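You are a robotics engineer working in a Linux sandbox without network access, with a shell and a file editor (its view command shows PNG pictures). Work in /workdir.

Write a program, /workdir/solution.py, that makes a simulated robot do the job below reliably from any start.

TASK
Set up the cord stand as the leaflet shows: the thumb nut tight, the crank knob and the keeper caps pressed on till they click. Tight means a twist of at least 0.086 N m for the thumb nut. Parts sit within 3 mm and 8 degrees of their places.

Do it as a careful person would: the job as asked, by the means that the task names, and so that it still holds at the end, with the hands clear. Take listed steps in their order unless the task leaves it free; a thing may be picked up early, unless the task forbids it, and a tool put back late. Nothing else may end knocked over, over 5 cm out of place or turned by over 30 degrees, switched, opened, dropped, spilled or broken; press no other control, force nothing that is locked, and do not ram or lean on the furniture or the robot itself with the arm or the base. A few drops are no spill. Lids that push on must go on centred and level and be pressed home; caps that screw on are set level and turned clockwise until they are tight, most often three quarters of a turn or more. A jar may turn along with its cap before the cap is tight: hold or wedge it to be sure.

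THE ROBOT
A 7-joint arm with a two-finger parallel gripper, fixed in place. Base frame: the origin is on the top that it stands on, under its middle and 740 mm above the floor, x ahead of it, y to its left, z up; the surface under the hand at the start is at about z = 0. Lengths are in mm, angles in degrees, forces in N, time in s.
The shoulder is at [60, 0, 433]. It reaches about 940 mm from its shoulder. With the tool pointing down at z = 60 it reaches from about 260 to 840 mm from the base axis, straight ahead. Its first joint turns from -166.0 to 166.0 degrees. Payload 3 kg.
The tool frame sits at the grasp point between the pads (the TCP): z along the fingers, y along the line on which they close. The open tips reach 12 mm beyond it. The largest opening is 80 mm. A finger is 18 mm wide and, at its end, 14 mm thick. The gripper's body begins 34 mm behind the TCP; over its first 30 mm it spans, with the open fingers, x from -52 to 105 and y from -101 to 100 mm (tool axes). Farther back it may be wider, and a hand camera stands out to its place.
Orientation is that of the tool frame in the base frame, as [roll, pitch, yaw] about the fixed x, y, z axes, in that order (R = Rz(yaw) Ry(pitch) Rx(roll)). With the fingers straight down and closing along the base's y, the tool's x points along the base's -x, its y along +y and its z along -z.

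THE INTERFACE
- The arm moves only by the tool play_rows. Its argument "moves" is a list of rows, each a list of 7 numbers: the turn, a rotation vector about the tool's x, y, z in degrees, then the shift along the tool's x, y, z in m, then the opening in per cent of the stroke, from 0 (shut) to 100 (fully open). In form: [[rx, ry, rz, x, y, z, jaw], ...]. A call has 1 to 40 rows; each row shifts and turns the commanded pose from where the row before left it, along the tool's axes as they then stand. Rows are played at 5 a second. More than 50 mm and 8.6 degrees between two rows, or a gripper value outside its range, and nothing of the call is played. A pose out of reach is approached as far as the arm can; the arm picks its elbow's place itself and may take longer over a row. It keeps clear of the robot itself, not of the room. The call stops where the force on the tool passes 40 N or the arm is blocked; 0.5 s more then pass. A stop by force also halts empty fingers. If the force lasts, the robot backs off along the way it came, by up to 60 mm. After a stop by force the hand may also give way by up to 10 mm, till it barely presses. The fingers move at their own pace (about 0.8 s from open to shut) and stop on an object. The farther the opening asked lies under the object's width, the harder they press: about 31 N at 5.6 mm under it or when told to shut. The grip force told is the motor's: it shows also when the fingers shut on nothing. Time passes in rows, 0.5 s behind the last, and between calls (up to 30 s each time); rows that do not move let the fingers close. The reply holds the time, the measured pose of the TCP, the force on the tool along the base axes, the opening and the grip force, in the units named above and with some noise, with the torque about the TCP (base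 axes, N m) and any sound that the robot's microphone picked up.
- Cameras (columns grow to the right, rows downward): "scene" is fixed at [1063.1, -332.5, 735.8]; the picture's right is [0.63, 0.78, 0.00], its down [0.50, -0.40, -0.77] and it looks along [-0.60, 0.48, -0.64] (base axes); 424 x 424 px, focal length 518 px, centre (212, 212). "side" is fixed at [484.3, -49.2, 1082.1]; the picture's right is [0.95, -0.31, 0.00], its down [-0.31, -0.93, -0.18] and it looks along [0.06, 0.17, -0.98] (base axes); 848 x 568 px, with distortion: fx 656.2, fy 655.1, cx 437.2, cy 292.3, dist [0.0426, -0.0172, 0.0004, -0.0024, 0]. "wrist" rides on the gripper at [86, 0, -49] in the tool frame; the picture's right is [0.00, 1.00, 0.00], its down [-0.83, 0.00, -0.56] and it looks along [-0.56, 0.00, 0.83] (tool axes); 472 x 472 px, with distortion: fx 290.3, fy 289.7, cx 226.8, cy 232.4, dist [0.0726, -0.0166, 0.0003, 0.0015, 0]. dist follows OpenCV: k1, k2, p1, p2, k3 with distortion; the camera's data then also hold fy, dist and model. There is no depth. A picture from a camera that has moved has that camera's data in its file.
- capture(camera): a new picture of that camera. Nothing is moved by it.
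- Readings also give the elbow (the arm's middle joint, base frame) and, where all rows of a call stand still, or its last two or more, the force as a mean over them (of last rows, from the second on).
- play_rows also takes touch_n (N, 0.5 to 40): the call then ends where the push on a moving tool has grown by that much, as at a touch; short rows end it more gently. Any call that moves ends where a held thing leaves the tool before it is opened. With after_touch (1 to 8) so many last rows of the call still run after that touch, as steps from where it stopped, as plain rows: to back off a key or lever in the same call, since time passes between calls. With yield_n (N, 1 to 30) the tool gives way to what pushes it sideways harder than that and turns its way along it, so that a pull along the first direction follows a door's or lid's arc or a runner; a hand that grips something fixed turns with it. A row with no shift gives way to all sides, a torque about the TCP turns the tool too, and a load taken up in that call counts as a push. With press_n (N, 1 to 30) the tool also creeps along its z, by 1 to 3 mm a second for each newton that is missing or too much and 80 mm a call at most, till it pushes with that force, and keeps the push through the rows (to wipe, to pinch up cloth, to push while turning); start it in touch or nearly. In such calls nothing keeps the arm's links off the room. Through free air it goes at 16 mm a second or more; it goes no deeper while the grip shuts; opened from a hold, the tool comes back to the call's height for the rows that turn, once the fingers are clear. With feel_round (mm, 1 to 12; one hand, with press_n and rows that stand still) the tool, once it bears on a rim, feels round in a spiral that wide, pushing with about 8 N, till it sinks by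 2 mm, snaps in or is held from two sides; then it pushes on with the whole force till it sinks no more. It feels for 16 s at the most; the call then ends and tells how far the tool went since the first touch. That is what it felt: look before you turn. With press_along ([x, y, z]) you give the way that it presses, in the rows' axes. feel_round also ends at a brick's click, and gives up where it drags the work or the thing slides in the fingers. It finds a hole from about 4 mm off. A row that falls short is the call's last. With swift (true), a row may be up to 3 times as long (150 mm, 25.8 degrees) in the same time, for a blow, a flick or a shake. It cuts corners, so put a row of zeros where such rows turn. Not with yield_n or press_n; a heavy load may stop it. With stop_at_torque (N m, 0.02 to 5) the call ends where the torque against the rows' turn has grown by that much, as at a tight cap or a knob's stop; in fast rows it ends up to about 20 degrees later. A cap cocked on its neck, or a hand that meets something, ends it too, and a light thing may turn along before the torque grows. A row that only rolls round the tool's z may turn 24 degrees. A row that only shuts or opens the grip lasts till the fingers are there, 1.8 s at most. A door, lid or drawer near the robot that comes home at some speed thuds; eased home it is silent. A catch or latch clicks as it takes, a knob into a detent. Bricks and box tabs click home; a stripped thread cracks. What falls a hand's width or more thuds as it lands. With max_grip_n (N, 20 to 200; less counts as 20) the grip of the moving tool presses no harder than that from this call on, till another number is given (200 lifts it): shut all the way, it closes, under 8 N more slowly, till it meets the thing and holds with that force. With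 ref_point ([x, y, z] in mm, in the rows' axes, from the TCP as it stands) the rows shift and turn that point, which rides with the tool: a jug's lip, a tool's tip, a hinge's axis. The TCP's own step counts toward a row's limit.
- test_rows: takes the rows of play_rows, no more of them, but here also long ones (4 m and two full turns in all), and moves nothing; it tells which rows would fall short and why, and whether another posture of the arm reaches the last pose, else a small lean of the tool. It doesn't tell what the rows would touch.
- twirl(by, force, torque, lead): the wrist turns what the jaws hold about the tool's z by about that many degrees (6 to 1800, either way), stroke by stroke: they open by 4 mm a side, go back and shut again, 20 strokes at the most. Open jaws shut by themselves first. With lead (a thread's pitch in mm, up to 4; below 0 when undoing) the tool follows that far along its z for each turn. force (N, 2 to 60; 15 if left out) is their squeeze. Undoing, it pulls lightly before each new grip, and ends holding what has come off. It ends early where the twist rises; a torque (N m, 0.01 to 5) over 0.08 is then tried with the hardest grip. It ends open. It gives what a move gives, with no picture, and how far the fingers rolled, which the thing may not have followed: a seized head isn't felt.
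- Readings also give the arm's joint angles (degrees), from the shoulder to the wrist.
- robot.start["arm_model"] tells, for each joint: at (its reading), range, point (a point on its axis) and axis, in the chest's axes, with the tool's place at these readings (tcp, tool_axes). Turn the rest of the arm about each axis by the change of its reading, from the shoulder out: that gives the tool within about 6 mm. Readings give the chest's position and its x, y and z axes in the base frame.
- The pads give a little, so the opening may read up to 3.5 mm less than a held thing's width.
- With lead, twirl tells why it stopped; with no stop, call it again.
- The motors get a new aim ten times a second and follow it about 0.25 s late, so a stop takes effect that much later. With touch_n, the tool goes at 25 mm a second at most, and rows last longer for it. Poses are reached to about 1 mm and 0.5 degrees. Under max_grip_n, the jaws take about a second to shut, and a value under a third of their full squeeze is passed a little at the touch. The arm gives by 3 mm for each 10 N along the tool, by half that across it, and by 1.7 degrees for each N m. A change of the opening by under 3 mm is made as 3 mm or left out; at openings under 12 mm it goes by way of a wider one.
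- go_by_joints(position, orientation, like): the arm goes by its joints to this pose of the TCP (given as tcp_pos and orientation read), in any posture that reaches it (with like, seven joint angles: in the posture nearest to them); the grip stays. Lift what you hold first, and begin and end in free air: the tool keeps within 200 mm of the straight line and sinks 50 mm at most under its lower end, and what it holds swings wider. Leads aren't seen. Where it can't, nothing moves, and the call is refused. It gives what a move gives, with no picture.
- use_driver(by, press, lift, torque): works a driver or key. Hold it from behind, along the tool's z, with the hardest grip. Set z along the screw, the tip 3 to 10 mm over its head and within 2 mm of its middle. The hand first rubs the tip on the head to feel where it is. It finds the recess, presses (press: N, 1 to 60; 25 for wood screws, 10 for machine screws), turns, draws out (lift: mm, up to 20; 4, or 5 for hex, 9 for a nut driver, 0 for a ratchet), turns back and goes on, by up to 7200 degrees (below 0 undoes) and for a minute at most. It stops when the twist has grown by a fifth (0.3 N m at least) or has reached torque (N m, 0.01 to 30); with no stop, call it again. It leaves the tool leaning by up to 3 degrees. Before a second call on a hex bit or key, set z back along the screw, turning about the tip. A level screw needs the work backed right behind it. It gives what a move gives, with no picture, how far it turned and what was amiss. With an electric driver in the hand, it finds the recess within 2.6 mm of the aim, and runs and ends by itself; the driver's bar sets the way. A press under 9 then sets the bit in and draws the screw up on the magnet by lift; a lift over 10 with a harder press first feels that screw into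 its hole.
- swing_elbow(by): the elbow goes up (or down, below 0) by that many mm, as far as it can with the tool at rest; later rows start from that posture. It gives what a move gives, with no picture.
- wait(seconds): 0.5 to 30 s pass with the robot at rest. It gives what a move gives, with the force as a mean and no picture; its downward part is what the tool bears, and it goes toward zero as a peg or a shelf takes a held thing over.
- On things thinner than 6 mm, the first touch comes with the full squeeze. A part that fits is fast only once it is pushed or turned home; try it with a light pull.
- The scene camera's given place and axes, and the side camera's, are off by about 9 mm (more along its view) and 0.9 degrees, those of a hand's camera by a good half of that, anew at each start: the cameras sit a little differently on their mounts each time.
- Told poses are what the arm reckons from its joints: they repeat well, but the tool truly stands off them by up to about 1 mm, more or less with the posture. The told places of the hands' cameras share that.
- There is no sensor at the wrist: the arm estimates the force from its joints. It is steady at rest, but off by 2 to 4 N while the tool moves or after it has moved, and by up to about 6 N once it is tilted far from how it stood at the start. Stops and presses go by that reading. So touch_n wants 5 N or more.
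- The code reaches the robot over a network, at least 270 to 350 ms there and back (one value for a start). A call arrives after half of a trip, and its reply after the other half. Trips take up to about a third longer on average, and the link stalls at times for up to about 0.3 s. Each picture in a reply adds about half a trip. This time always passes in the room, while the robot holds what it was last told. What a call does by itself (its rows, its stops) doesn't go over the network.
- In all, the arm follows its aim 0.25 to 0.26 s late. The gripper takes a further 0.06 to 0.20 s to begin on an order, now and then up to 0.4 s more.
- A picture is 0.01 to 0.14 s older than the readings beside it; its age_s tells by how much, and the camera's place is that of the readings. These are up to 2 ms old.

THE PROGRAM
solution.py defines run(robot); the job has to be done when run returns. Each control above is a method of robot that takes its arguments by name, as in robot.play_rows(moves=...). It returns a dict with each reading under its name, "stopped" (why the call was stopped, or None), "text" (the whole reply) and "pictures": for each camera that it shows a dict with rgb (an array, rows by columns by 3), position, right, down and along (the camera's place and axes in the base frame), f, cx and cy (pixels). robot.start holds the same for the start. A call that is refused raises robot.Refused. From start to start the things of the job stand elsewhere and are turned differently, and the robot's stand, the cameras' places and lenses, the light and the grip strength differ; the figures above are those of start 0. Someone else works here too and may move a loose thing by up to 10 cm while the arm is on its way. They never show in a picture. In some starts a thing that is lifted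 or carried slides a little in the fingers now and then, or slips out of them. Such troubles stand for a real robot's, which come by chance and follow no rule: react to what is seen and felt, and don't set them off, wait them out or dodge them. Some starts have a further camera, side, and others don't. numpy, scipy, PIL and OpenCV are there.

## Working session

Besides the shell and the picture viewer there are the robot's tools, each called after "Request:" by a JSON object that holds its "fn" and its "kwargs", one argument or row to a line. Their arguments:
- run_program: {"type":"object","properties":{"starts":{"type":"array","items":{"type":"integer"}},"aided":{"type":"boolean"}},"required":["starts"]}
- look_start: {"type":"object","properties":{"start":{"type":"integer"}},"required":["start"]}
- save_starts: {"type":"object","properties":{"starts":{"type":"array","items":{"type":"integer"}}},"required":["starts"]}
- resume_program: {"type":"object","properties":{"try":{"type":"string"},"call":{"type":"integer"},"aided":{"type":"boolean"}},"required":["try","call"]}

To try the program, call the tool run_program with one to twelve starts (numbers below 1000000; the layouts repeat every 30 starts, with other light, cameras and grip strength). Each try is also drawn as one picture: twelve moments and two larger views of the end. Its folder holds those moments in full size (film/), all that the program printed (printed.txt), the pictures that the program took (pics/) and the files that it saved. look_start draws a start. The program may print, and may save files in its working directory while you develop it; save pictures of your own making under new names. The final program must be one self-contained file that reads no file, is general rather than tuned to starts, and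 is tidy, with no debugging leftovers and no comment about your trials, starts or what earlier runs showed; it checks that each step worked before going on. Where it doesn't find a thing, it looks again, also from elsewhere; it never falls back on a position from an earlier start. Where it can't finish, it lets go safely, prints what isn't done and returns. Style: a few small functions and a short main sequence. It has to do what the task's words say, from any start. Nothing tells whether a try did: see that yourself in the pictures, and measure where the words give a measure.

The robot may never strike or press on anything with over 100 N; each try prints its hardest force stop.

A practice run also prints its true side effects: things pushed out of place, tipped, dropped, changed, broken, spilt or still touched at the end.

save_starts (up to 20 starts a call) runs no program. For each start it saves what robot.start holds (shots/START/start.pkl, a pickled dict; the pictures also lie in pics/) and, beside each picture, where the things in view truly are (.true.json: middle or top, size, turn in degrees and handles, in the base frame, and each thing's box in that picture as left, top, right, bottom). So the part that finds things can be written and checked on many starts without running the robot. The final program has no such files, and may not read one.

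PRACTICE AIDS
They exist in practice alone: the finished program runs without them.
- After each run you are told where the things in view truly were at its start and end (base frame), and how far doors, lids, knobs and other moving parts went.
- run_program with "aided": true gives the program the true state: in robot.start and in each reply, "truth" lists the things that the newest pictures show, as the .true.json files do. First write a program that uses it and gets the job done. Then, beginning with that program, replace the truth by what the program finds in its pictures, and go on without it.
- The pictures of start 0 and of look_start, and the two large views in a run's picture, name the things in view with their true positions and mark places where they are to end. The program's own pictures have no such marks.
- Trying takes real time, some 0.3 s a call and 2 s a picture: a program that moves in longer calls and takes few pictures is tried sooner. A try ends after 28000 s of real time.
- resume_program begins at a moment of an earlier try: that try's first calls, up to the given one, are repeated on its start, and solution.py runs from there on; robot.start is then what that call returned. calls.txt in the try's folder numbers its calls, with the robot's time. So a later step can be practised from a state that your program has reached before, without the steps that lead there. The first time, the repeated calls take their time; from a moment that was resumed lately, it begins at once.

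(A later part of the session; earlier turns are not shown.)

Request:
{"fn": "run_program", "kwargs": {
  "starts": [240,241,242,243,244,245,246,247,248,249,250,251],
  "aided": true
}}

```text
start 240: the program ran to its end; ended at 1934 s after 981 calls; force stops 0; side effects: none; picture: runs/064_start240/film.png
truly, at the start (base frame, mm): cord spool middle [211.0, 374.0, 33.0], turned -57.0 degrees; guide eye middle [245.0, 220.0, 33.0], turned 90.0 degrees; tension disc middle [683.0, 215.0, 19.0], turned 0.0 degrees; cord spool middle [411.0, 372.0, 33.0], turned 13.0 degrees; guide eye middle [315.0, 220.0, 33.0], turned 90.0 degrees; tension disc middle [738.0, 215.0, 19.0], turned 0.0 degrees; tension spring middle [813.0, 108.0, 5.0], turned -159.0 degrees; measuring wheel middle [700.0, 338.0, 21.0], turned 167.0 degrees; pinch roller middle [776.0, 62.0, 7.0], turned -99.0 degrees; thumb nut middle [493.0, 63.0, 7.0], turned 144.0 degrees; crank knob middle [792.0, 183.0, 17.0], turned 135.0 degrees; keeper cap middle [203.0, 121.0, 17.0], turned 10.0 degrees; keeper cap middle [290.0, 57.0, 8.0], turned -156.0 degrees; keeper cap middle [574.0, 51.0, 8.0], turned 3.0 degrees; red runner middle [85.0, 340.0, 20.0], turned 0.0 degrees; green handle middle [90.0, 435.0, 30.0], turned 0.0 degrees
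truly, at the end (base frame, mm): cord spool middle [408.0, 273.0, 51.0], turned -56.0 degrees; guide eye middle [466.0, 205.0, 47.0], turned 1.0 degrees; tension disc middle [507.0, 234.0, 52.0], turned 30.0 degrees; cord spool middle [407.0, 197.0, 51.0], turned 40.0 degrees; guide eye middle [466.0, 265.0, 47.0], turned 0.0 degrees; tension disc middle [507.0, 234.0, 58.0], turned 30.0 degrees; tension spring middle [508.0, 235.0, 69.0], turned -101.0 degrees; measuring wheel middle [585.0, 255.0, 61.0], turned 0.0 degrees; pinch roller middle [585.0, 201.0, 56.0], turned -55.0 degrees; thumb nut middle [507.0, 235.0, 83.0], turned 138.0 degrees; crank knob middle [613.0, 255.0, 74.0], turned -42.0 degrees; keeper cap middle [407.0, 197.0, 88.0], turned -41.0 degrees; keeper cap middle [585.0, 255.0, 81.0], turned -142.0 degrees; keeper cap middle [407.0, 273.0, 88.0], turned 18.0 degrees; cord stand base middle [505.0, 235.0, 51.0], turned 0.0 degrees; cord stand parts board middle [505.0, 235.0, 10.0], turned 0.0 degrees
crank knob: the part is no longer there
The cord stand is set up.

start 241: the program ran to its end; ended at 1559 s after 812 calls; force stops 1, the hardest at 40 N; side effects: none; picture: runs/064_start241/film.png
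truly, at the start (base frame, mm): cord spool middle [402.0, -171.0, 37.0], turned 98.0 degrees; guide eye middle [270.0, -195.0, 33.0], turned 0.0 degrees; tension disc middle [265.0, -633.0, 19.0], turned -90.0 degrees; cord spool middle [380.0, -248.0, 37.0], turned 14.0 degrees; guide eye middle [270.0, -265.0, 33.0], turned 0.0 degrees; tension disc middle [265.0, -688.0, 19.0], turned -90.0 degrees; tension spring middle [147.0, -807.0, 8.0], turned 52.0 degrees; measuring wheel middle [350.0, -663.0, 21.0], turned -90.0 degrees; pinch roller middle [218.0, -692.0, 16.0], turned -75.0 degrees; thumb nut middle [104.0, -432.0, 7.0], turned 114.0 degrees; crank knob middle [177.0, -714.0, 17.0], turned 13.0 degrees; keeper cap middle [61.0, -215.0, 8.0], turned -52.0 degrees; keeper cap middle [281.0, -157.0, 17.0], turned -109.0 degrees; keeper cap middle [53.0, -466.0, 8.0], turned 77.0 degrees; cord stand leaflet middle [552.0, -407.0, 133.0], turned -89.0 degrees; cord stand base middle [285.0, -455.0, 51.0], turned -90.0 degrees
truly, at the end (base frame, mm): cord spool middle [247.0, -358.0, 51.0], turned 113.0 degrees; guide eye middle [255.0, -416.0, 47.0], turned 90.0 degrees; tension disc middle [285.0, -457.0, 58.0], turned -135.0 degrees; cord spool middle [323.0, -358.0, 51.0], turned -1.0 degrees; guide eye middle [315.0, -416.0, 47.0], turned 90.0 degrees; tension disc middle [285.0, -457.0, 52.0], turned -60.0 degrees; tension spring middle [285.0, -457.0, 69.0], turned 140.0 degrees; measuring wheel middle [305.0, -536.0, 61.0], turned -89.0 degrees; pinch roller middle [251.0, -535.0, 56.0], turned -60.0 degrees; thumb nut middle [285.0, -457.0, 83.0], turned 63.0 degrees; crank knob middle [305.0, -564.0, 74.0], turned 164.0 degrees; keeper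 cap middle [305.0, -535.0, 81.0], turned -153.0 degrees; keeper cap middle [247.0, -357.0, 88.0], turned -80.0 degrees; keeper cap middle [323.0, -357.0, 88.0], turned 107.0 degrees; cord stand base middle [285.0, -455.0, 51.0], turned -90.0 degrees; cord stand parts board middle [285.0, -455.0, 10.0], turned -90.0 degrees
The cord stand is set up.

start 242: the program ran to its end; ended at 1693 s after 871 calls; force stops 0; side effects: none; picture: runs/064_start242/film.png
truly, at the start (base frame, mm): cord spool middle [779.0, 307.0, 37.0], turned 26.0 degrees; guide eye middle [689.0, 379.0, 33.0], turned -45.0 degrees; tension disc middle [376.0, 72.0, 19.0], turned -135.0 degrees; cord spool middle [674.0, 152.0, 33.0], turned -162.0 degrees; guide eye middle [640.0, 329.0, 33.0], turned -45.0 degrees; tension disc middle [337.0, 33.0, 19.0], turned -135.0 degrees; tension spring middle [247.0, 97.0, 8.0], turned -101.0 degrees; measuring wheel middle [441.0, -26.0, 21.0], turned -86.0 degrees; pinch roller middle [234.0, -34.0, 7.0], turned -42.0 degrees; thumb nut middle [348.0, 205.0, 7.0], turned -55.0 degrees; crank knob middle [279.0, 71.0, 17.0], turned -12.0 degrees; keeper cap middle [609.0, 511.0, 8.0], turned 15.0 degrees; keeper cap middle [604.0, 434.0, 17.0], turned -69.0 degrees; keeper cap middle [392.0, 222.0, 17.0], turned 47.0 degrees; blue cloth middle [394.0, -287.0, 22.0], its own corners [[397.0, -321.0, 9.0], [298.0, -390.0, 10.0], [393.0, -363.0, 25.0], [396.0, -176.0, 1.0]], 21% lying open; cord stand leaflet middle [728.0, 1.0, 133.0], turned -133.0 degrees
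truly, at the end (base frame, mm): cord spool middle [613.0, 226.0, 51.0], turned 26.0 degrees; guide eye middle [567.0, 191.0, 47.0], turned 45.0 degrees; tension disc middle [516.0, 182.0, 52.0], turned -120.0 degrees; cord spool middle [559.0, 281.0, 51.0], turned -157.0 degrees; guide eye middle [524.0, 233.0, 47.0], turned 45.0 degrees; tension disc middle [516.0, 182.0, 58.0], turned -120.0 degrees; tension spring middle [516.0, 182.0, 69.0], turned 36.0 degrees; measuring wheel middle [475.0, 113.0, 61.0], turned -134.0 degrees; pinch roller middle [437.0, 151.0, 56.0], turned -77.0 degrees; thumb nut middle [515.0, 182.0, 83.0], turned -68.0 degrees; crank knob middle [455.0, 93.0, 74.0], turned 14.0 degrees; keeper cap middle [474.0, 113.0, 81.0], turned 60.0 degrees; keeper cap middle [559.0, 280.0, 88.0], turned 5.0 degrees; keeper cap middle [613.0, 226.0, 88.0], turned 32.0 degrees; cord stand base middle [517.0, 184.0, 51.0], turned -135.0 degrees; cord stand parts board middle [517.0, 184.0, 10.0], turned -135.0 degrees
The cord stand is set up.

start 243: the program ran to its end; ended at 1543 s after 797 calls; force stops 0; side effects: none; picture: runs/064_start243/film.png
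truly, at the start (base frame, mm): cord spool middle [744.0, -366.0, 37.0], turned -104.0 degrees; guide eye middle [755.0, -270.0, 33.0], turned -90.0 degrees; tension disc middle [317.0, -265.0, 19.0], turned 180.0 degrees; cord spool middle [479.0, -415.0, 35.0], turned -11.0 degrees; guide eye middle [685.0, -270.0, 33.0], turned -90.0 degrees; tension disc middle [262.0, -265.0, 19.0], turned 180.0 degrees; tension spring middle [234.0, -152.0, 8.0], turned 25.0 degrees; measuring wheel middle [287.0, -350.0, 21.0], turned 180.0 degrees; pinch roller middle [239.0, -112.0, 7.0], turned -26.0 degrees; thumb nut middle [499.0, -105.0, 7.0], turned -54.0 degrees; crank knob middle [253.0, -202.0, 17.0], turned -114.0 degrees; keeper cap middle [768.0, -128.0, 8.0], turned -72.0 degrees; keeper cap middle [723.0, -83.0, 8.0], turned -3.0 degrees; keeper cap middle [628.0, -171.0, 17.0], turned -163.0 degrees; cord stand base middle [495.0, -285.0, 51.0], turned 180.0 degrees; cord stand parts board middle [495.0, -285.0, 10.0], turned 180.0 degrees
truly, at the end (base frame, mm): cord spool middle [593.0, -324.0, 51.0], turned -104.0 degrees; guide eye middle [535.0, -316.0, 47.0], turned 0.0 degrees; tension disc middle [493.0, -286.0, 52.0], turned -135.0 degrees; cord spool middle [593.0, -248.0, 51.0], turned -74.0 degrees; guide eye middle [536.0, -256.0, 47.0], turned 0.0 degrees; tension disc middle [493.0, -286.0, 58.0], turned 150.0 degrees; tension spring middle [493.0, -285.0, 69.0], turned -34.0 degrees; measuring wheel middle [415.0, -305.0, 61.0], turned -179.0 degrees; pinch roller middle [415.0, -252.0, 56.0], turned -78.0 degrees; thumb nut middle [493.0, -286.0, 83.0], turned -103.0 degrees; crank knob middle [387.0, -306.0, 74.0], turned -150.0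 degrees; keeper cap middle [593.0, -248.0, 88.0], turned 3.0 degrees; keeper cap middle [415.0, -305.0, 81.0], turned 11.0 degrees; keeper cap middle [593.0, -324.0, 88.0], turned -178.0 degrees; cord stand base middle [495.0, -286.0, 51.0], turned 180.0 degrees; cord stand parts board middle [495.0, -285.0, 10.0], turned 180.0 degrees
The cord stand is set up.

start 244: the program ran to its end; ended at 1661 s after 856 calls; force stops 0; side effects: none; picture: runs/064_start244/film.png
truly, at the start (base frame, mm): cord spool middle [722.0, 298.0, 37.0], turned -7.0 degrees; guide eye middle [689.0, 379.0, 33.0], turned -45.0 degrees; tension disc middle [376.0, 72.0, 19.0], turned -135.0 degrees; cord spool middle [580.0, 85.0, 37.0], turned 133.0 degrees; guide eye middle [640.0, 329.0, 33.0], turned -45.0 degrees; tension disc middle [337.0, 33.0, 19.0], turned -135.0 degrees; tension spring middle [291.0, 105.0, 17.0], turned 165.0 degrees; measuring wheel middle [435.0, -42.0, 21.0], turned 120.0 degrees; pinch roller middle [230.0, -41.0, 7.0], turned -6.0 degrees; thumb nut middle [395.0, 324.0, 7.0], turned 39.0 degrees; crank knob middle [242.0, 34.0, 17.0], turned -171.0 degrees; keeper cap middle [552.0, 547.0, 8.0], turned 96.0 degrees; keeper cap middle [508.0, 517.0, 8.0], turned 87.0 degrees; keeper cap middle [291.0, 161.0, 8.0], turned -54.0 degrees; cord stand base middle [516.0, 184.0, 51.0], turned -135.0 degrees; cord stand parts board middle [516.0, 184.0, 10.0], turned -135.0 degrees
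truly, at the end (base frame, mm): cord spool middle [612.0, 226.0, 51.0], turned -51.0 degrees; guide eye middle [566.0, 192.0, 47.0], turned 45.0 degrees; tension disc middle [515.0, 183.0, 52.0], turned -120.0 degrees; cord spool middle [559.0, 280.0, 51.0], turned 133.0 degrees; guide eye middle [524.0, 234.0, 47.0], turned 45.0 degrees; tension disc middle [515.0, 183.0, 58.0], turned -105.0 degrees; tension spring middle [515.0, 182.0, 69.0], turned 125.0 degrees; measuring wheel middle [474.0, 114.0, 61.0], turned -135.0 degrees; pinch roller middle [435.0, 152.0, 56.0], turned -30.0 degrees; thumb nut middle [515.0, 183.0, 83.0], turned -15.0 degrees; crank knob middle [454.0, 94.0, 74.0], turned -52.0 degrees; keeper cap middle [474.0, 114.0, 81.0], turned -10.0 degrees; keeper cap middle [559.0, 280.0, 88.0], turned 117.0 degrees; keeper cap middle [612.0, 227.0, 88.0], turned -87.0 degrees; cord stand base middle [516.0, 184.0, 51.0], turned -135.0 degrees; cord stand parts board middle [516.0, 184.0, 10.0], turned -135.0 degrees
spring: the part is no longer there
The cord stand is set up.

start 245: the program ran to its end; ended at 1641 s after 811 calls; force stops 0; side effects: none; picture: runs/064_start245/film.png
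truly, at the start (base frame, mm): cord spool middle [703.0, -326.0, 37.0], turned 143.0 degrees; guide eye middle [705.0, -270.0, 33.0], turned -90.0 degrees; tension disc middle [267.0, -265.0, 19.0], turned 180.0 degrees; cord spool middle [470.0, -402.0, 37.0], turned -172.0 degrees; guide eye middle [635.0, -270.0, 33.0], turned -90.0 degrees; tension disc middle [212.0, -265.0, 19.0], turned 180.0 degrees; tension spring middle [65.0, -193.0, 8.0], turned 121.0 degrees; measuring wheel middle [222.0, -364.0, 21.0], turned -49.0 degrees; pinch roller middle [166.0, -144.0, 12.0], turned 178.0 degrees; thumb nut middle [371.0, -120.0, 7.0], turned 12.0 degrees; crank knob middle [161.0, -271.0, 17.0], turned -50.0 degrees; keeper cap middle [700.0, -127.0, 8.0], turned -104.0 degrees; keeper cap middle [764.0, -187.0, 8.0], turned -172.0 degrees; keeper cap middle [467.0, -105.0, 8.0], turned -177.0 degrees; cord stand leaflet middle [391.0, -558.0, 133.0], turned -180.0 degrees; blue cloth middle [25.0, -532.0, 22.0], its own corners [[3.0, -558.0, 9.0], [-116.0, -537.0, 10.0], [-29.0, -584.0, 25.0], [105.0, -454.0, 1.0]], 21% lying open
truly, at the end (base frame, mm): cord spool middle [544.0, -323.0, 51.0], turned -172.0 degrees; guide eye middle [485.0, -315.0, 47.0], turned -180.0 degrees; tension disc middle [444.0, -286.0, 52.0], turned 180.0 degrees; cord spool middle [543.0, -248.0, 51.0], turned -157.0 degrees; guide eye middle [486.0, -256.0, 47.0], turned 0.0 degrees; tension disc middle [444.0, -286.0, 58.0], turned -151.0 degrees; tension spring middle [444.0, -285.0, 69.0], turned 67.0 degrees; measuring wheel middle [366.0, -305.0, 61.0], turned -178.0 degrees; pinch roller middle [366.0, -252.0, 56.0], turned -106.0 degrees; thumb nut middle [443.0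, -285.0, 83.0], turned 36.0 degrees; crank knob middle [338.0, -306.0, 74.0], turned -160.0 degrees; keeper cap middle [543.0, -248.0, 88.0], turned -59.0 degrees; keeper cap middle [365.0, -305.0, 81.0], turned -172.0 degrees; keeper cap middle [543.0, -324.0, 88.0], turned -162.0 degrees; cord stand base middle [445.0, -285.0, 51.0], turned 180.0 degrees; cord stand parts board middle [445.0, -285.0, 10.0], turned 180.0 degrees
The cord stand is set up.

start 246: the program ran to its end; ended at 1622 s after 833 calls; force stops 0; side effects: none; picture: runs/064_start246/film.png
truly, at the start (base frame, mm): cord spool middle [827.0, 287.0, 37.0], turned 95.0 degrees; guide eye middle [725.0, 343.0, 33.0], turned -45.0 degrees; tension disc middle [412.0, 37.0, 19.0], turned -135.0 degrees; cord spool middle [711.0, 248.0, 37.0], turned 18.0 degrees; guide eye middle [675.0, 294.0, 33.0], turned -45.0 degrees; tension disc middle [373.0, -2.0, 19.0], turned -135.0 degrees; tension spring middle [265.0, 29.0, 17.0], turned -109.0 degrees; measuring wheel middle [444.0, -56.0, 21.0], turned -36.0 degrees; pinch roller middle [300.0, -49.0, 7.0], turned -163.0 degrees; thumb nut middle [443.0, 185.0, 16.0], turned -136.0 degrees; crank knob middle [313.0, 25.0, 17.0], turned 51.0 degrees; keeper cap middle [736.0, 447.0, 8.0], turned 10.0 degrees; keeper cap middle [734.0, 384.0, 17.0], turned -72.0 degrees; keeper cap middle [490.0, 278.0, 8.0], turned -147.0 degrees; cord stand base middle [551.0, 149.0, 51.0], turned -135.0 degrees; cord stand parts board middle [551.0, 149.0, 10.0], turned -135.0 degrees
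truly, at the end (base frame, mm): cord spool middle [594.0, 245.0, 51.0], turned 179.0 degrees; guide eye middle [602.0, 156.0, 47.0], turned 45.0 degrees; tension disc middle [550.0, 147.0, 52.0], turned -105.0 degrees; cord spool middle [648.0, 192.0, 51.0], turned 18.0 degrees; guide eye middle [559.0, 198.0, 47.0], turned 42.0 degrees; tension disc middle [550.0, 148.0, 58.0], turned -105.0 degrees; tension spring middle [550.0, 147.0, 69.0], turned -123.0 degrees; measuring wheel middle [510.0, 78.0, 61.0], turned -135.0 degrees; pinch roller middle [472.0, 117.0, 56.0], turned -112.0 degrees; thumb nut middle [551.0, 148.0, 83.0], turned -139.0 degrees; crank knob middle [490.0, 58.0, 74.0], turned 69.0 degrees; keeper cap middle [594.0, 245.0, 88.0], turned -102.0 degrees; keeper cap middle [648.0, 191.0, 88.0], turned -74.0 degrees; keeper cap middle [510.0, 78.0, 81.0], turned -57.0 degrees; cord stand base middle [552.0, 149.0, 51.0], turned -135.0 degrees; cord stand parts board middle [552.0, 149.0, 10.0], turned -135.0 degrees
The cord stand is set up.

start 247: the program ran to its end; ended at 1882 s after 967 calls; force stops 0; side effects: none; picture: runs/064_start247/film.png
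truly, at the start (base frame, mm): cord spool middle [737.0, 269.0, 37.0], turned -135.0 degrees; guide eye middle [689.0, 308.0, 33.0], turned -45.0 degrees; tension disc middle [376.0, 1.0, 19.0], turned -135.0 degrees; cord spool middle [692.0, 197.0, 37.0], turned -135.0 degrees; guide eye middle [640.0, 258.0, 33.0], turned -45.0 degrees; tension disc middle [337.0, -37.0, 19.0], turned -135.0 degrees; tension spring middle [266.0, -80.0, 5.0], turned -45.0 degrees; measuring wheel middle [415.0, -80.0, 21.0], turned -135.0 degrees; pinch roller middle [180.0, 29.0, 7.0], turned -17.0 degrees; thumb nut middle [479.0, 257.0, 10.0], turned 0.0 degrees; crank knob middle [218.0, -43.0, 8.0], turned -176.0 degrees; keeper cap middle [670.0, 499.0, 8.0], turned -170.0 degrees; keeper cap middle [684.0, 397.0, 8.0], turned 13.0 degrees; keeper cap middle [383.0, 143.0, 17.0], turned -116.0 degrees; blue cloth middle [394.0, -358.0, 22.0], its own corners [[397.0, -392.0, 9.0], [298.0, -461.0, 10.0], [393.0, -434.0, 25.0], [396.0, -247.0, 1.0]], 21% lying open; cord stand base middle [516.0, 113.0, 51.0], turned -135.0 degrees
truly, at the end (base frame, mm): cord spool middle [614.0, 155.0, 51.0], turned -150.0 degrees; guide eye middle [566.0, 120.0, 47.0], turned -135.0 degrees; tension disc middle [516.0, 112.0, 52.0], turned -135.0 degrees; cord spool middle [560.0, 209.0, 51.0], turned -124.0 degrees; guide eye middle [524.0, 162.0, 47.0], turned 45.0 degrees; tension disc middle [516.0, 111.0, 58.0], turned -105.0 degrees; tension spring middle [516.0, 112.0, 69.0], turned -54.0 degrees; measuring wheel middle [475.0, 42.0, 61.0], turned -132.0 degrees; pinch roller middle [437.0, 80.0, 56.0], turned -37.0 degrees; thumb nut middle [515.0, 111.0, 83.0], turned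 -66.0 degrees; crank knob middle [456.0, 22.0, 74.0], turned -96.0 degrees; keeper cap middle [474.0, 42.0, 81.0], turned 165.0 degrees; keeper cap middle [559.0, 209.0, 88.0], turned 27.0 degrees; keeper cap middle [613.0, 155.0, 88.0], turned -25.0 degrees; cord stand base middle [517.0, 113.0, 51.0], turned -135.0 degrees; cord stand parts board middle [517.0, 113.0, 10.0], turned -135.0 degrees
pinch roller: the part is no longer there
The cord stand is set up.

start 248: the program ran to its end; ended at 1607 s after 830 calls; force stops 0; side effects: none; picture: runs/064_start248/film.png
truly, at the start (base frame, mm): cord spool middle [228.0, -791.0, 37.0], turned -144.0 degrees; guide eye middle [308.0, -689.0, 33.0], turned -135.0 degrees; tension disc middle [1.0, -376.0, 19.0], turned 135.0 degrees; cord spool middle [-5.0, -565.0, 37.0], turned -128.0 degrees; guide eye middle [258.0, -640.0, 33.0], turned -135.0 degrees; tension disc middle [-37.0, -337.0, 19.0], turned 135.0 degrees; tension spring middle [21.0, -305.0, 17.0], turned -114.0 degrees; measuring wheel middle [-114.0, -455.0, 21.0], turned 39.0 degrees; pinch roller middle [42.0, -218.0, 7.0], turned 48.0 degrees; thumb nut middle [214.0, -327.0, 7.0], turned 31.0 degrees; crank knob middle [96.0, -249.0, 8.0], turned -139.0 degrees; keeper cap middle [448.0, -535.0, 8.0], turned 68.0 degrees; keeper cap middle [426.0, -586.0, 8.0], turned 33.0 degrees; keeper cap middle [274.0, -420.0, 8.0], turned 39.0 degrees
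truly, at the end (base frame, mm): cord spool middle [209.0, -559.0, 51.0], turned -88.0 degrees; guide eye middle [120.0, -566.0, 47.0], turned 135.0 degrees; tension disc middle [111.0, -516.0, 52.0], turned 165.0 degrees; cord spool middle [155.0, -613.0, 51.0], turned 172.0 degrees; guide eye middle [162.0, -524.0, 47.0], turned -45.0 degrees; tension disc middle [111.0, -515.0, 58.0], turned 135.0 degrees; tension spring middle [110.0, -515.0, 69.0], turned -111.0 degrees; measuring wheel middle [43.0, -474.0, 61.0], turned 140.0 degrees; pinch roller middle [81.0, -436.0, 56.0], turned 126.0 degrees; thumb nut middle [111.0, -515.0, 83.0], turned -20.0 degrees; crank knob middle [21.0, -456.0, 74.0], turned -24.0 degrees; keeper cap middle [209.0, -559.0, 88.0], turned -7.0 degrees; keeper cap middle [42.0, -474.0, 81.0], turned 107.0 degrees; keeper cap middle [155.0, -613.0, 88.0], turned 9.0 degrees; cord stand base middle [113.0, -517.0, 51.0], turned 135.0 degrees; cord stand parts board middle [113.0, -517.0, 10.0], turned 135.0 degrees
The cord stand is set up.

start 249: the program ran to its end; ended at 1775 s after 869 calls; force stops 0; side effects: none; picture: runs/064_start249/film.png
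truly, at the start (base frame, mm): cord spool middle [607.0, 150.0, 37.0], turned -152.0 degrees; guide eye middle [548.0, 166.0, 33.0], turned -45.0 degrees; tension disc middle [235.0, -140.0, 19.0], turned -135.0 degrees; cord spool middle [542.0, -26.0, 37.0], turned 144.0 degrees; guide eye middle [498.0, 117.0, 33.0], turned -45.0 degrees; tension disc middle [196.0, -179.0, 19.0], turned -135.0 degrees; tension spring middle [53.0, -307.0, 8.0], turned -163.0 degrees; measuring wheel middle [274.0, -221.0, 21.0], turned -135.0 degrees; pinch roller middle [52.0, -193.0, 7.0], turned -176.0 degrees; thumb nut middle [313.0, 158.0, 7.0], turned 99.0 degrees; crank knob middle [133.0, -256.0, 8.0], turned -138.0 degrees; keeper cap middle [403.0, 293.0, 8.0], turned -157.0 degrees; keeper cap middle [472.0, 286.0, 8.0], turned -69.0 degrees; keeper cap middle [424.0, 184.0, 17.0], turned 33.0 degrees; cord stand base middle [375.0, -28.0, 51.0], turned -135.0 degrees; cord stand leaflet middle [518.0, -275.0, 133.0], turned -137.0 degrees
truly, at the end (base frame, mm): cord spool middle [470.0, 15.0, 51.0], turned 148.0 degrees; guide eye middle [436.0, -31.0, 39.0], turned -137.0 degrees; tension disc middle [374.0, -29.0, 52.0], turned 42.0 degrees; cord spool middle [416.0, 69.0, 51.0], turned 130.0 degrees; guide eye middle [382.0, 22.0, 47.0], turned -135.0 degrees; tension disc middle [373.0, -29.0, 58.0], turned 9.0 degrees; tension spring middle [373.0, -29.0, 69.0], turned -75.0 degrees; measuring wheel middle [333.0, -98.0, 61.0], turned -137.0 degrees; pinch roller middle [294.0, -60.0, 56.0], turned -128.0 degrees; thumb nut middle [373.0, -29.0, 83.0], turned 37.0 degrees; crank knob middle [312.0, -118.0, 74.0], turned -97.0 degrees; keeper cap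 middle [471.0, 15.0, 88.0], turned 159.0 degrees; keeper cap middle [417.0, 68.0, 88.0], turned -99.0 degrees; keeper cap middle [332.0, -99.0, 81.0], turned 49.0 degrees; cord stand base middle [375.0, -28.0, 51.0], turned -135.0 degrees; cord stand parts board middle [375.0, -28.0, 10.0], turned -135.0 degrees
The cord stand is set up.

start 250: the program ran to its end; ended at 1832 s after 931 calls; force stops 0; side effects: none; picture: runs/064_start250/film.png
truly, at the start (base frame, mm): cord spool middle [779.0, 309.0, 37.0], turned 36.0 degrees; guide eye middle [689.0, 378.0, 33.0], turned -45.0 degrees; tension disc middle [376.0, 72.0, 19.0], turned -135.0 degrees; cord spool middle [659.0, 133.0, 33.0], turned -153.0 degrees; guide eye middle [640.0, 329.0, 33.0], turned -45.0 degrees; tension disc middle [337.0, 33.0, 19.0], turned -135.0 degrees; tension spring middle [254.0, -22.0, 8.0], turned -13.0 degrees; measuring wheel middle [433.0, -33.0, 21.0], turned 94.0 degrees; pinch roller middle [171.0, 105.0, 7.0], turned -154.0 degrees; thumb nut middle [482.0, 388.0, 7.0], turned -41.0 degrees; crank knob middle [299.0, 16.0, 17.0], turned -87.0 degrees; keeper cap middle [656.0, 419.0, 17.0], turned 176.0 degrees; keeper cap middle [601.0, 501.0, 8.0], turned -38.0 degrees; keeper cap middle [522.0, 414.0, 8.0], turned -154.0 degrees; cord stand leaflet middle [707.0, -7.0, 133.0], turned -135.0 degrees; cord stand base middle [516.0, 184.0, 51.0], turned -135.0 degrees
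truly, at the end (base frame, mm): cord spool middle [614.0, 227.0, 51.0], turned 36.0 degrees; guide eye middle [567.0, 191.0, 47.0], turned 45.0 degrees; tension disc middle [516.0, 182.0, 52.0], turned -120.0 degrees; cord spool middle [560.0, 280.0, 51.0], turned 8.0 degrees; guide eye middle [525.0, 233.0, 47.0], turned 45.0 degrees; tension disc middle [516.0, 182.0, 58.0], turned -105.0 degrees; tension spring middle [516.0, 182.0, 69.0], turned -66.0 degrees; measuring wheel middle [475.0, 113.0, 61.0], turned -133.0 degrees; pinch roller middle [437.0, 151.0, 56.0], turned 151.0 degrees; thumb nut middle [516.0, 182.0, 83.0], turned -78.0 degrees; crank knob middle [455.0, 93.0, 74.0], turned 147.0 degrees; keeper cap middle [613.0, 226.0, 88.0], turned 100.0 degrees; keeper cap middle [475.0, 113.0, 81.0], turned -83.0 degrees; keeper cap middle [559.0, 280.0, 88.0], turned 167.0 degrees; cord stand base middle [517.0, 184.0, 51.0], turned -135.0 degrees; cord stand parts board middle [517.0, 184.0, 10.0], turned -135.0 degrees
measuring wheel: the part has slipped
The cord stand is set up.

start 251: the program ran to its end; ended at 2090 s after 1051 calls; force stops 0; side effects: none; picture: runs/064_start251/film.png
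truly, at the start (base frame, mm): cord spool middle [830.0, 229.0, 33.0], turned -151.0 degrees; guide eye middle [689.0, 308.0, 33.0], turned -45.0 degrees; tension disc middle [376.0, 2.0, 19.0], turned -135.0 degrees; cord spool middle [671.0, 81.0, 34.0], turned 55.0 degrees; guide eye middle [640.0, 258.0, 33.0], turned -45.0 degrees; tension disc middle [337.0, -37.0, 19.0], turned -135.0 degrees; tension spring middle [216.0, -163.0, 8.0], turned 35.0 degrees; measuring wheel middle [415.0, -80.0, 21.0], turned -135.0 degrees; pinch roller middle [236.0, -3.0, 16.0], turned -37.0 degrees; thumb nut middle [371.0, 220.0, 7.0], turned -65.0 degrees; crank knob middle [213.0, 52.0, 8.0], turned 127.0 degrees; keeper cap middle [564.0, 435.0, 8.0], turned -31.0 degrees; keeper cap middle [558.0, 372.0, 8.0], turned -86.0 degrees; keeper cap middle [374.0, 285.0, 8.0], turned 177.0 degrees; cord stand leaflet middle [726.0, -77.0, 133.0], turned -135.0 degrees; cord stand base middle [516.0, 113.0, 51.0], turned -135.0 degrees
truly, at the end (base frame, mm): cord spool middle [613.0, 156.0, 51.0], turned -62.0 degrees; guide eye middle [567.0, 120.0, 47.0], turned 45.0 degrees; tension disc middle [515.0, 112.0, 52.0], turned -135.0 degrees; cord spool middle [559.0, 210.0, 51.0], turned 51.0 degrees; guide eye middle [524.0, 163.0, 47.0], turned 45.0 degrees; tension disc middle [515.0, 112.0, 58.0], turned -105.0 degrees; tension spring middle [516.0, 112.0, 69.0], turned -163.0 degrees; measuring wheel middle [475.0, 43.0, 61.0], turned -133.0 degrees; pinch roller middle [437.0, 81.0, 56.0], turned -99.0 degrees; thumb nut middle [515.0, 112.0, 83.0], turned -100.0 degrees; crank knob middle [455.0, 22.0, 74.0], turned -109.0 degrees; keeper cap middle [559.0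, 209.0, 88.0], turned -61.0 degrees; keeper cap middle [474.0, 43.0, 81.0], turned 162.0 degrees; keeper cap middle [613.0, 156.0, 88.0], turned -168.0 degrees; cord stand base middle [517.0, 113.0, 51.0], turned -135.0 degrees; cord stand parts board middle [517.0, 113.0, 10.0], turned -135.0 degrees
spring: the part has slipped
measuring wheel: the part has slipped
measuring wheel: the fingers did not find the part
cord spool: the fingers did not get down to the part
The cord stand is set up.
```

```bash
cd /workdir; cat runs/064_start249/printed.txt | head; grep -n "^> mount" runs/064_start249/log.txt | head -4; awk '/^> mount/{n++} n==1||n==2' runs/064_start249/log.txt | grep -v "cover 0.*\(cap\|roller\|spring\|disc\|knob\|nut\|wheel\|spool\)" | cut -c1-220 | grep -v "go_by_joints" | head -90
```

```text
The cord stand is set up.
89:> mount  guide eye 23 [call 88]
152:> mount  guide eye 23 [call 134]
209:> mount  tension disc 49 [call 177]
294:> mount  tension disc 55 [call 251]
> mount  guide eye 23 [call 88]
> inspect  guide eye@[-260.  -15.   47.] t0 az0 [call 88]
   #89 play_rows 5  t=115 [-136.7, -277.1, 199.6] F [-0.4, -0.3, 0.2] gap 79.9 0.0 J [-116, -3, -10, 167, -2, 16, 1] 
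   #95 play_rows 2  t=128 [535.7, 184.7, 156.7] F [-1.3, 0.3, 0.8] gap 79.9 0.0 J [21, 24, 0, 134, 0, 22, 78] 
   #97 play_rows 2  t=129 [535.4, 184.6, 170.0] F [0.7, 0.6, 0.1] gap 79.9 0.0 J [21, 22, 0, 135, 0, 23, 78] 
   #100 play_rows 2  t=135 [538.6, 147.7, 157.3] F [0.4, -0.9, 1.2] gap 79.9 0.0 J [16, 23, 1, 136, -1, 21, -46] 
   #102 play_rows 2  t=137 [538.1, 147.8, 170.1] F [-1.2, -1.1, 2.0] gap 79.9 0.3 J [16, 21, 1, 137, -1, 23, -46] 
   #105 play_rows 2  t=142 [568.5, 168.6, 156.7] F [0.4, -0.2, 1.2] gap 79.9 0.0 J [18, 26, 1, 129, 0, 24, -165] 
  hyp c-6.9 m7.5 t90 | c-0.2 m14.0 t0 | c4.7 m12.1 t48 guide eye@[-260.   -14.6   46.7] t90 az93 truth d=[  0.2   0.8 -13.7] tilt 0 yaw 90
  stem [-0.0, -0.0, -1.0] az-180 truth d=[  0.2   0.8 -14. ] tilt 0 yaw 90
   #107 play_rows 2  t=146 [568.7, 168.6, 170.3] F [1.7, -0.1, 0.5] gap 79.9 0.0 J [17, 24, 1, 130, 0, 26, -165] 
   #109 play_rows 1  t=149 [547.9, 166.9, 170.0] F [0.1, -1.1, 0.1] gap 36.2 0.1 J [17, 22, 2, 134, -2, 24, -119] 
   #111 play_rows 4  t=151 [547.7, 166.7, 93.5] F [-0.4, 0.7, 1.6] gap 36.2 0.0 J [17, 34, 1, 130, -3, 15, -118] 
> take G(c25 P([-260.   -14.6   49. ] y-87 l0) w18/36 lay0 h40 True) d515 rel120 [call 111]
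  cover 0.77 guide eye@[-260.   -14.6   47. ] t90 az93 truth d=[  0.2   0.8 -14. ] tilt 0 yaw 90
   #113 play_rows 6 {'touch_n': 12} t=154 [547.8, 166.8, 63.5] F [0.1, 0.7, -0.7] gap 36.2 0.1 J [17, 39, 1, 129, -4, 12, -117] 
   #114 play_rows 11 {'touch_n': 12} t=157 [547.5, 166.6, 48.4] F [0.1, 0.6, 1.6] gap 36.2 0.1 J [17, 41, 1, 127, -4, 11, -117] 
   #115 play_rows 1  t=158 [547.5, 166.7, 48.5] F [0.1, 0.5, 1.5] gap 16.7 34.8 J [17, 41, 1, 127, -4, 11, -117] 
> lower  guide eye 23 40.00 [0 180] [call 115]
   #116 play_rows 9  t=161 [547.3, 166.5, 119.9] F [-1.2, -0.5, 1.1] gap 16.7 35.3 J [17, 30, 1, 132, -2, 18, -118] 
   #117 play_rows 15  t=165 [423.8, -20.0, 88.0] F [-0.1, 0.8, 1.7] gap 16.7 35.4 J [3, 26, 1, 155, 34, -1, -75] 
  carry True P([-40.  30.  88.] y-180 l0) d364 rel48 [3.0, 26.0, 1.0, 155.0, 34.0, -1.0, -75.0] 
   #119 play_rows 13 {'touch_n': 8} t=168 [423.6, -20.3, 78.8] F [-0.4, -1.0, 0.8] gap 16.7 34.9 J [1, 28, 3, 154, 34, -3, -75] ['stopped in row 11: TOUCH']
> push_home  guide eye 23 P([-40.  30.  63.] y-180 l0) [call 119]
   #120 play_rows 10 {'press_n': 10, 'press_along': [-0.0017453283658983088, 0.0, 0.9999984769132877], 'feel_round': 5} t=187 [431.2, -22.2, 59.9] F [-1.3, -0.8, 10.7] gap 15.9 34.8 J [2, 33, 3, 152, 33, -8, -73] ['the t
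   #121 play_rows 10 {'press_n': 15, 'press_along': [-0.0087459406770587, 0.0, 0.9999617535294404]} t=190 [431.6, -22.8, 60.0] F [-1.6, -0.7, 14.8] gap 15.9 35.2 J [2, 33, 3, 152, 33, -8, -73] 
   #122 play_rows 1  t=192 [431.3, -22.4, 60.3] F [-0.9, 0.1, 2.0] gap 28.9 0.0 J [2, 33, 3, 152, 33, -8, -73] 
   #123 play_rows 6  t=194 [427.1, -19.6, 144.8] F [-0.4, -0.6, 0.9] gap 28.9 0.1 J [25, 15, -20, 160, 27, 5, -65] 
> check_seated  guide eye 23 [call 123]
   #124 play_rows 2  t=195 [426.6, -19.5, 170.5] F [0.0, 0.4, -0.2] gap 28.9 0.0 J [35, 9, -32, 162, 17, 9, -58] 
   #126 play_rows 1  t=200 [416.8, -18.6, 169.8] F [0.2, 1.2, 1.5] gap 79.9 0.0 J [-1, 6, -2, 163, 0, 11, 16] 
   #128 play_rows 2  t=201 [417.2, -18.6, 150.3] F [0.0, -0.3, 1.7] gap 79.9 0.0 J [-1, 11, -2, 162, 0, 7, 16] 
  NEW eye [-41.9  46.9  39. ] 54 [call 129]
   #130 play_rows 2  t=203 [416.8, -18.4, 169.6] F [1.0, -0.4, 0.1] gap 79.9 0.1 J [-1, 6, -2, 163, 0, 11, 16] 
   #133 play_rows 2  t=208 [425.3, -27.1, 149.6] F [0.1, -1.7, 2.7] gap 79.9 0.1 J [-6, 12, 1, 160, -1, 8, -105] 
  cover 0.30 guide eye@[-40.1  28.9  56. ] t0 az0 truth d=[ -1.9  18.  -17. ] tilt 54 yaw -4
  cover 0.57 guide eye@[-40  30  61] t90 az0 truth d=[ -1.9  16.9 -22. ] tilt 54 yaw -4
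  cover 0.32 guide eye@[-40  30  61] t90 az0 truth d=[ -1.9  16.9 -22. ] tilt 54 yaw -4
> mount  guide eye 23 [call 134]
> inspect  guide eye@[-190.  -15.   47.] t0 az0 [call 134]
   #135 play_rows 2  t=210 [425.0, -27.5, 169.9] F [-1.4, 1.0, 0.9] gap 79.9 0.0 J [-6, 7, 2, 161, -1, 12, -105] 
   #138 play_rows 2  t=217 [487.3, 136.1, 156.7] F [0.6, -0.8, 1.4] gap 79.9 0.2 J [20, 18, -2, 146, 1, 16, 77] 
   #140 play_rows 2  t=219 [487.0, 136.0, 169.7] F [1.1, 0.5, 0.3] gap 79.9 0.0 J [20, 15, -2, 147, 1, 18, 77] 
   #143 play_rows 2  t=225 [487.9, 99.1, 157.0] F [-1.4, 0.7, 1.4] gap 79.9 0.2 J [11, 17, 2, 148, -1, 15, -46] 
   #145 play_rows 2  t=226 [487.2, 99.2, 170.2] F [1.6, 0.1, 1.1] gap 79.9 0.0 J [11, 14, 2, 148, -1, 17, -46] 
   #148 play_rows 2  t=232 [518.8, 117.4, 156.6] F [-0.9, -0.4, 2.0] gap 79.9 0.0 J [15, 20, 0, 141, 0, 19, -166] 
  hyp c-6.3 m8.0 t90 | c0.6 m13.5 t0 | c2.6 m15.8 t90 guide eye@[-190.   -14.5   46.5] t90 az93 truth d=[ -0.5   0.7 -13.5] tilt 0 yaw 90
  stem [-0.0, -0.0, -1.0] az-180 truth d=[ -0.5   0.7 -14. ] tilt 0 yaw 90
   #150 play_rows 2  t=235 [519.1, 117.4, 170.0] F [-0.2, -1.0, 1.3] gap 79.9 0.0 J [15, 18, 0, 142, 0, 20, -166] 
   #152 play_rows 1  t=240 [498.4, 116.9, 169.6] F [1.5, 0.8, 0.9] gap 26.5 0.0 J [18, 16, -2, 146, 2, 18, -34] 
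   #154 play_rows 4  t=243 [498.2, 116.8, 97.8] F [0.3, 1.3, -0.3] gap 26.5 0.0 J [16, 28, -1, 142, 2, 9, -35] 
> take G(c0 P([-190.   -14.5   53. ] y-177 l0) w8/26 lay0 h44 True) d454 rel33 [call 154]
  cover 0.72 guide eye@[-190.   -14.5   47. ] t90 az93 truth d=[ -0.5   0.7 -14. ] tilt 0 yaw 90
   #156 play_rows 6 {'touch_n': 12} t=245 [498.3, 117.5, 68.0] F [-0.8, -2.1, 1.8] gap 26.5 0.1 J [16, 34, 0, 140, 2, 6, -35] 
   #157 play_rows 10 {'touch_n': 12} t=248 [498.0, 117.5, 53.0] F [0.1, 0.4, 1.1] gap 26.5 0.2 J [16, 37, 0, 139, 2, 4, -35] 
   #158 play_rows 1  t=249 [498.2, 117.2, 53.1] F [0.4, -0.3, 0.6] gap 7.8 34.8 J [16, 37, 0, 139, 2, 4, -35] 
> lower  guide eye 23 44.00 [90 270] [call 158]
   #159 play_rows 8  t=252 [497.8, 117.1, 109.4] F [0.2, -0.1, 0.8] gap 7.8 34.7 J [16, 26, -1, 143, 2, 10, -34] 
   #160 play_rows 14  t=256 [381.1, 22.1, 91.2] F [-0.8, -0.7, 1.6] gap 7.8 34.7 J [3, 24, 11, 161, 42, -7, 16] 
  carry True P([-40. -30.  92.] y90 l0) d322 rel-49 [3.0, 24.0, 11.0, 161.0, 42.0, -7.0, 16.0] 
   #162 play_rows 13 {'touch_n': 8} t=259 [381.6, 21.6, 76.1] F [2.7, -0.9, 0.2] gap 7.8 35.3 J [-1, 28, 13, 160, 41, -10, 16] 
   #163 play_rows 5 {'touch_n': 8} t=261 [381.5, 22.0, 67.9] F [2.6, -2.9, 2.7] gap 7.8 35.4 J [-2, 31, 14, 159, 40, -12, 16] 
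> push_home  guide eye 23 P([-40. -30.  67.] y90 l0) [call 163]
   #164 play_rows 10 {'press_n': 15, 'press_along': [0.0, 0.0, 1.0]} t=264 [381.9, 22.3, 66.9] F [-1.5, -2.8, 15.5] gap 7.8 34.6 J [-2, 31, 14, 159, 40, -12, 16] 
   #165 play_rows 1  t=266 [381.9, 22.4, 67.0] F [0.1, -1.0, 1.6] gap 20.8 0.0 J [-2, 31, 14, 159, 40, -12, 16] 
   #166 play_rows 6  t=268 [381.2, 21.7, 152.4] F [0.8, -0.8, 0.8] gap 20.8 0.1 J [30, 8, -19, 167, 28, 6, 29] 
> check_seated  guide eye 23 [call 166]
   #167 play_rows 2  t=269 [399.2, 23.2, 169.5] F [-0.1, -1.0, 0.7] gap 20.8 0.2 J [38, 6, -30, 166, 16, 10, 38] 
   #169 play_rows 1  t=273 [399.1, 24.9, 169.7] F [-0.5, -0.5, 0.7] gap 79.9 0.1 J [6, 4, -2, 166, 0, 9, 15] 
   #171 play_rows 2  t=274 [373.7, 23.4, 149.7] F [0.5, -0.3, 1.2] gap 79.9 0.1 J [6, 8, -1, 169, 1, 3, 15] 
  cover 0.28 guide eye@[-39.8  37.9  56. ] t0 az0 truth d=[ -2.1   9.  -17. ] tilt 54 yaw -4
   #173 play_rows 2  t=276 [399.2, 25.4, 170.0] F [0.5, -0.1, 0.9] gap 79.9 0.1 J [6, 4, -2, 166, 0, 9, 15] 
   #176 play_rows 2  t=282 [383.5, 14.8, 149.5] F [0.4, -0.2, 1.8] gap 79.9 0.1 J [1, 8, 1, 168, 0, 4, -106] 
  cover 0.44 guide eye@[-39.8  37.9  56. ] t0 az0 truth d=[ -2.1   9.  -17. ] tilt 54 yaw -4
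  cover 0.39 guide eye@[-42.5 -28.   56. ] t0 az0 truth d=[ 1.9 -1.6 -9. ] tilt 0 yaw -0
  cover 0.75 guide eye@[-40 -30  61] t90 az0 truth d=[ -0.6   0.5 -14. ] tilt 0 yaw -0
  cover 0.65 guide eye@[-40 -30  61] t90 az0 truth d=[ -0.6   0.5 -14. ] tilt 0 yaw -0
```

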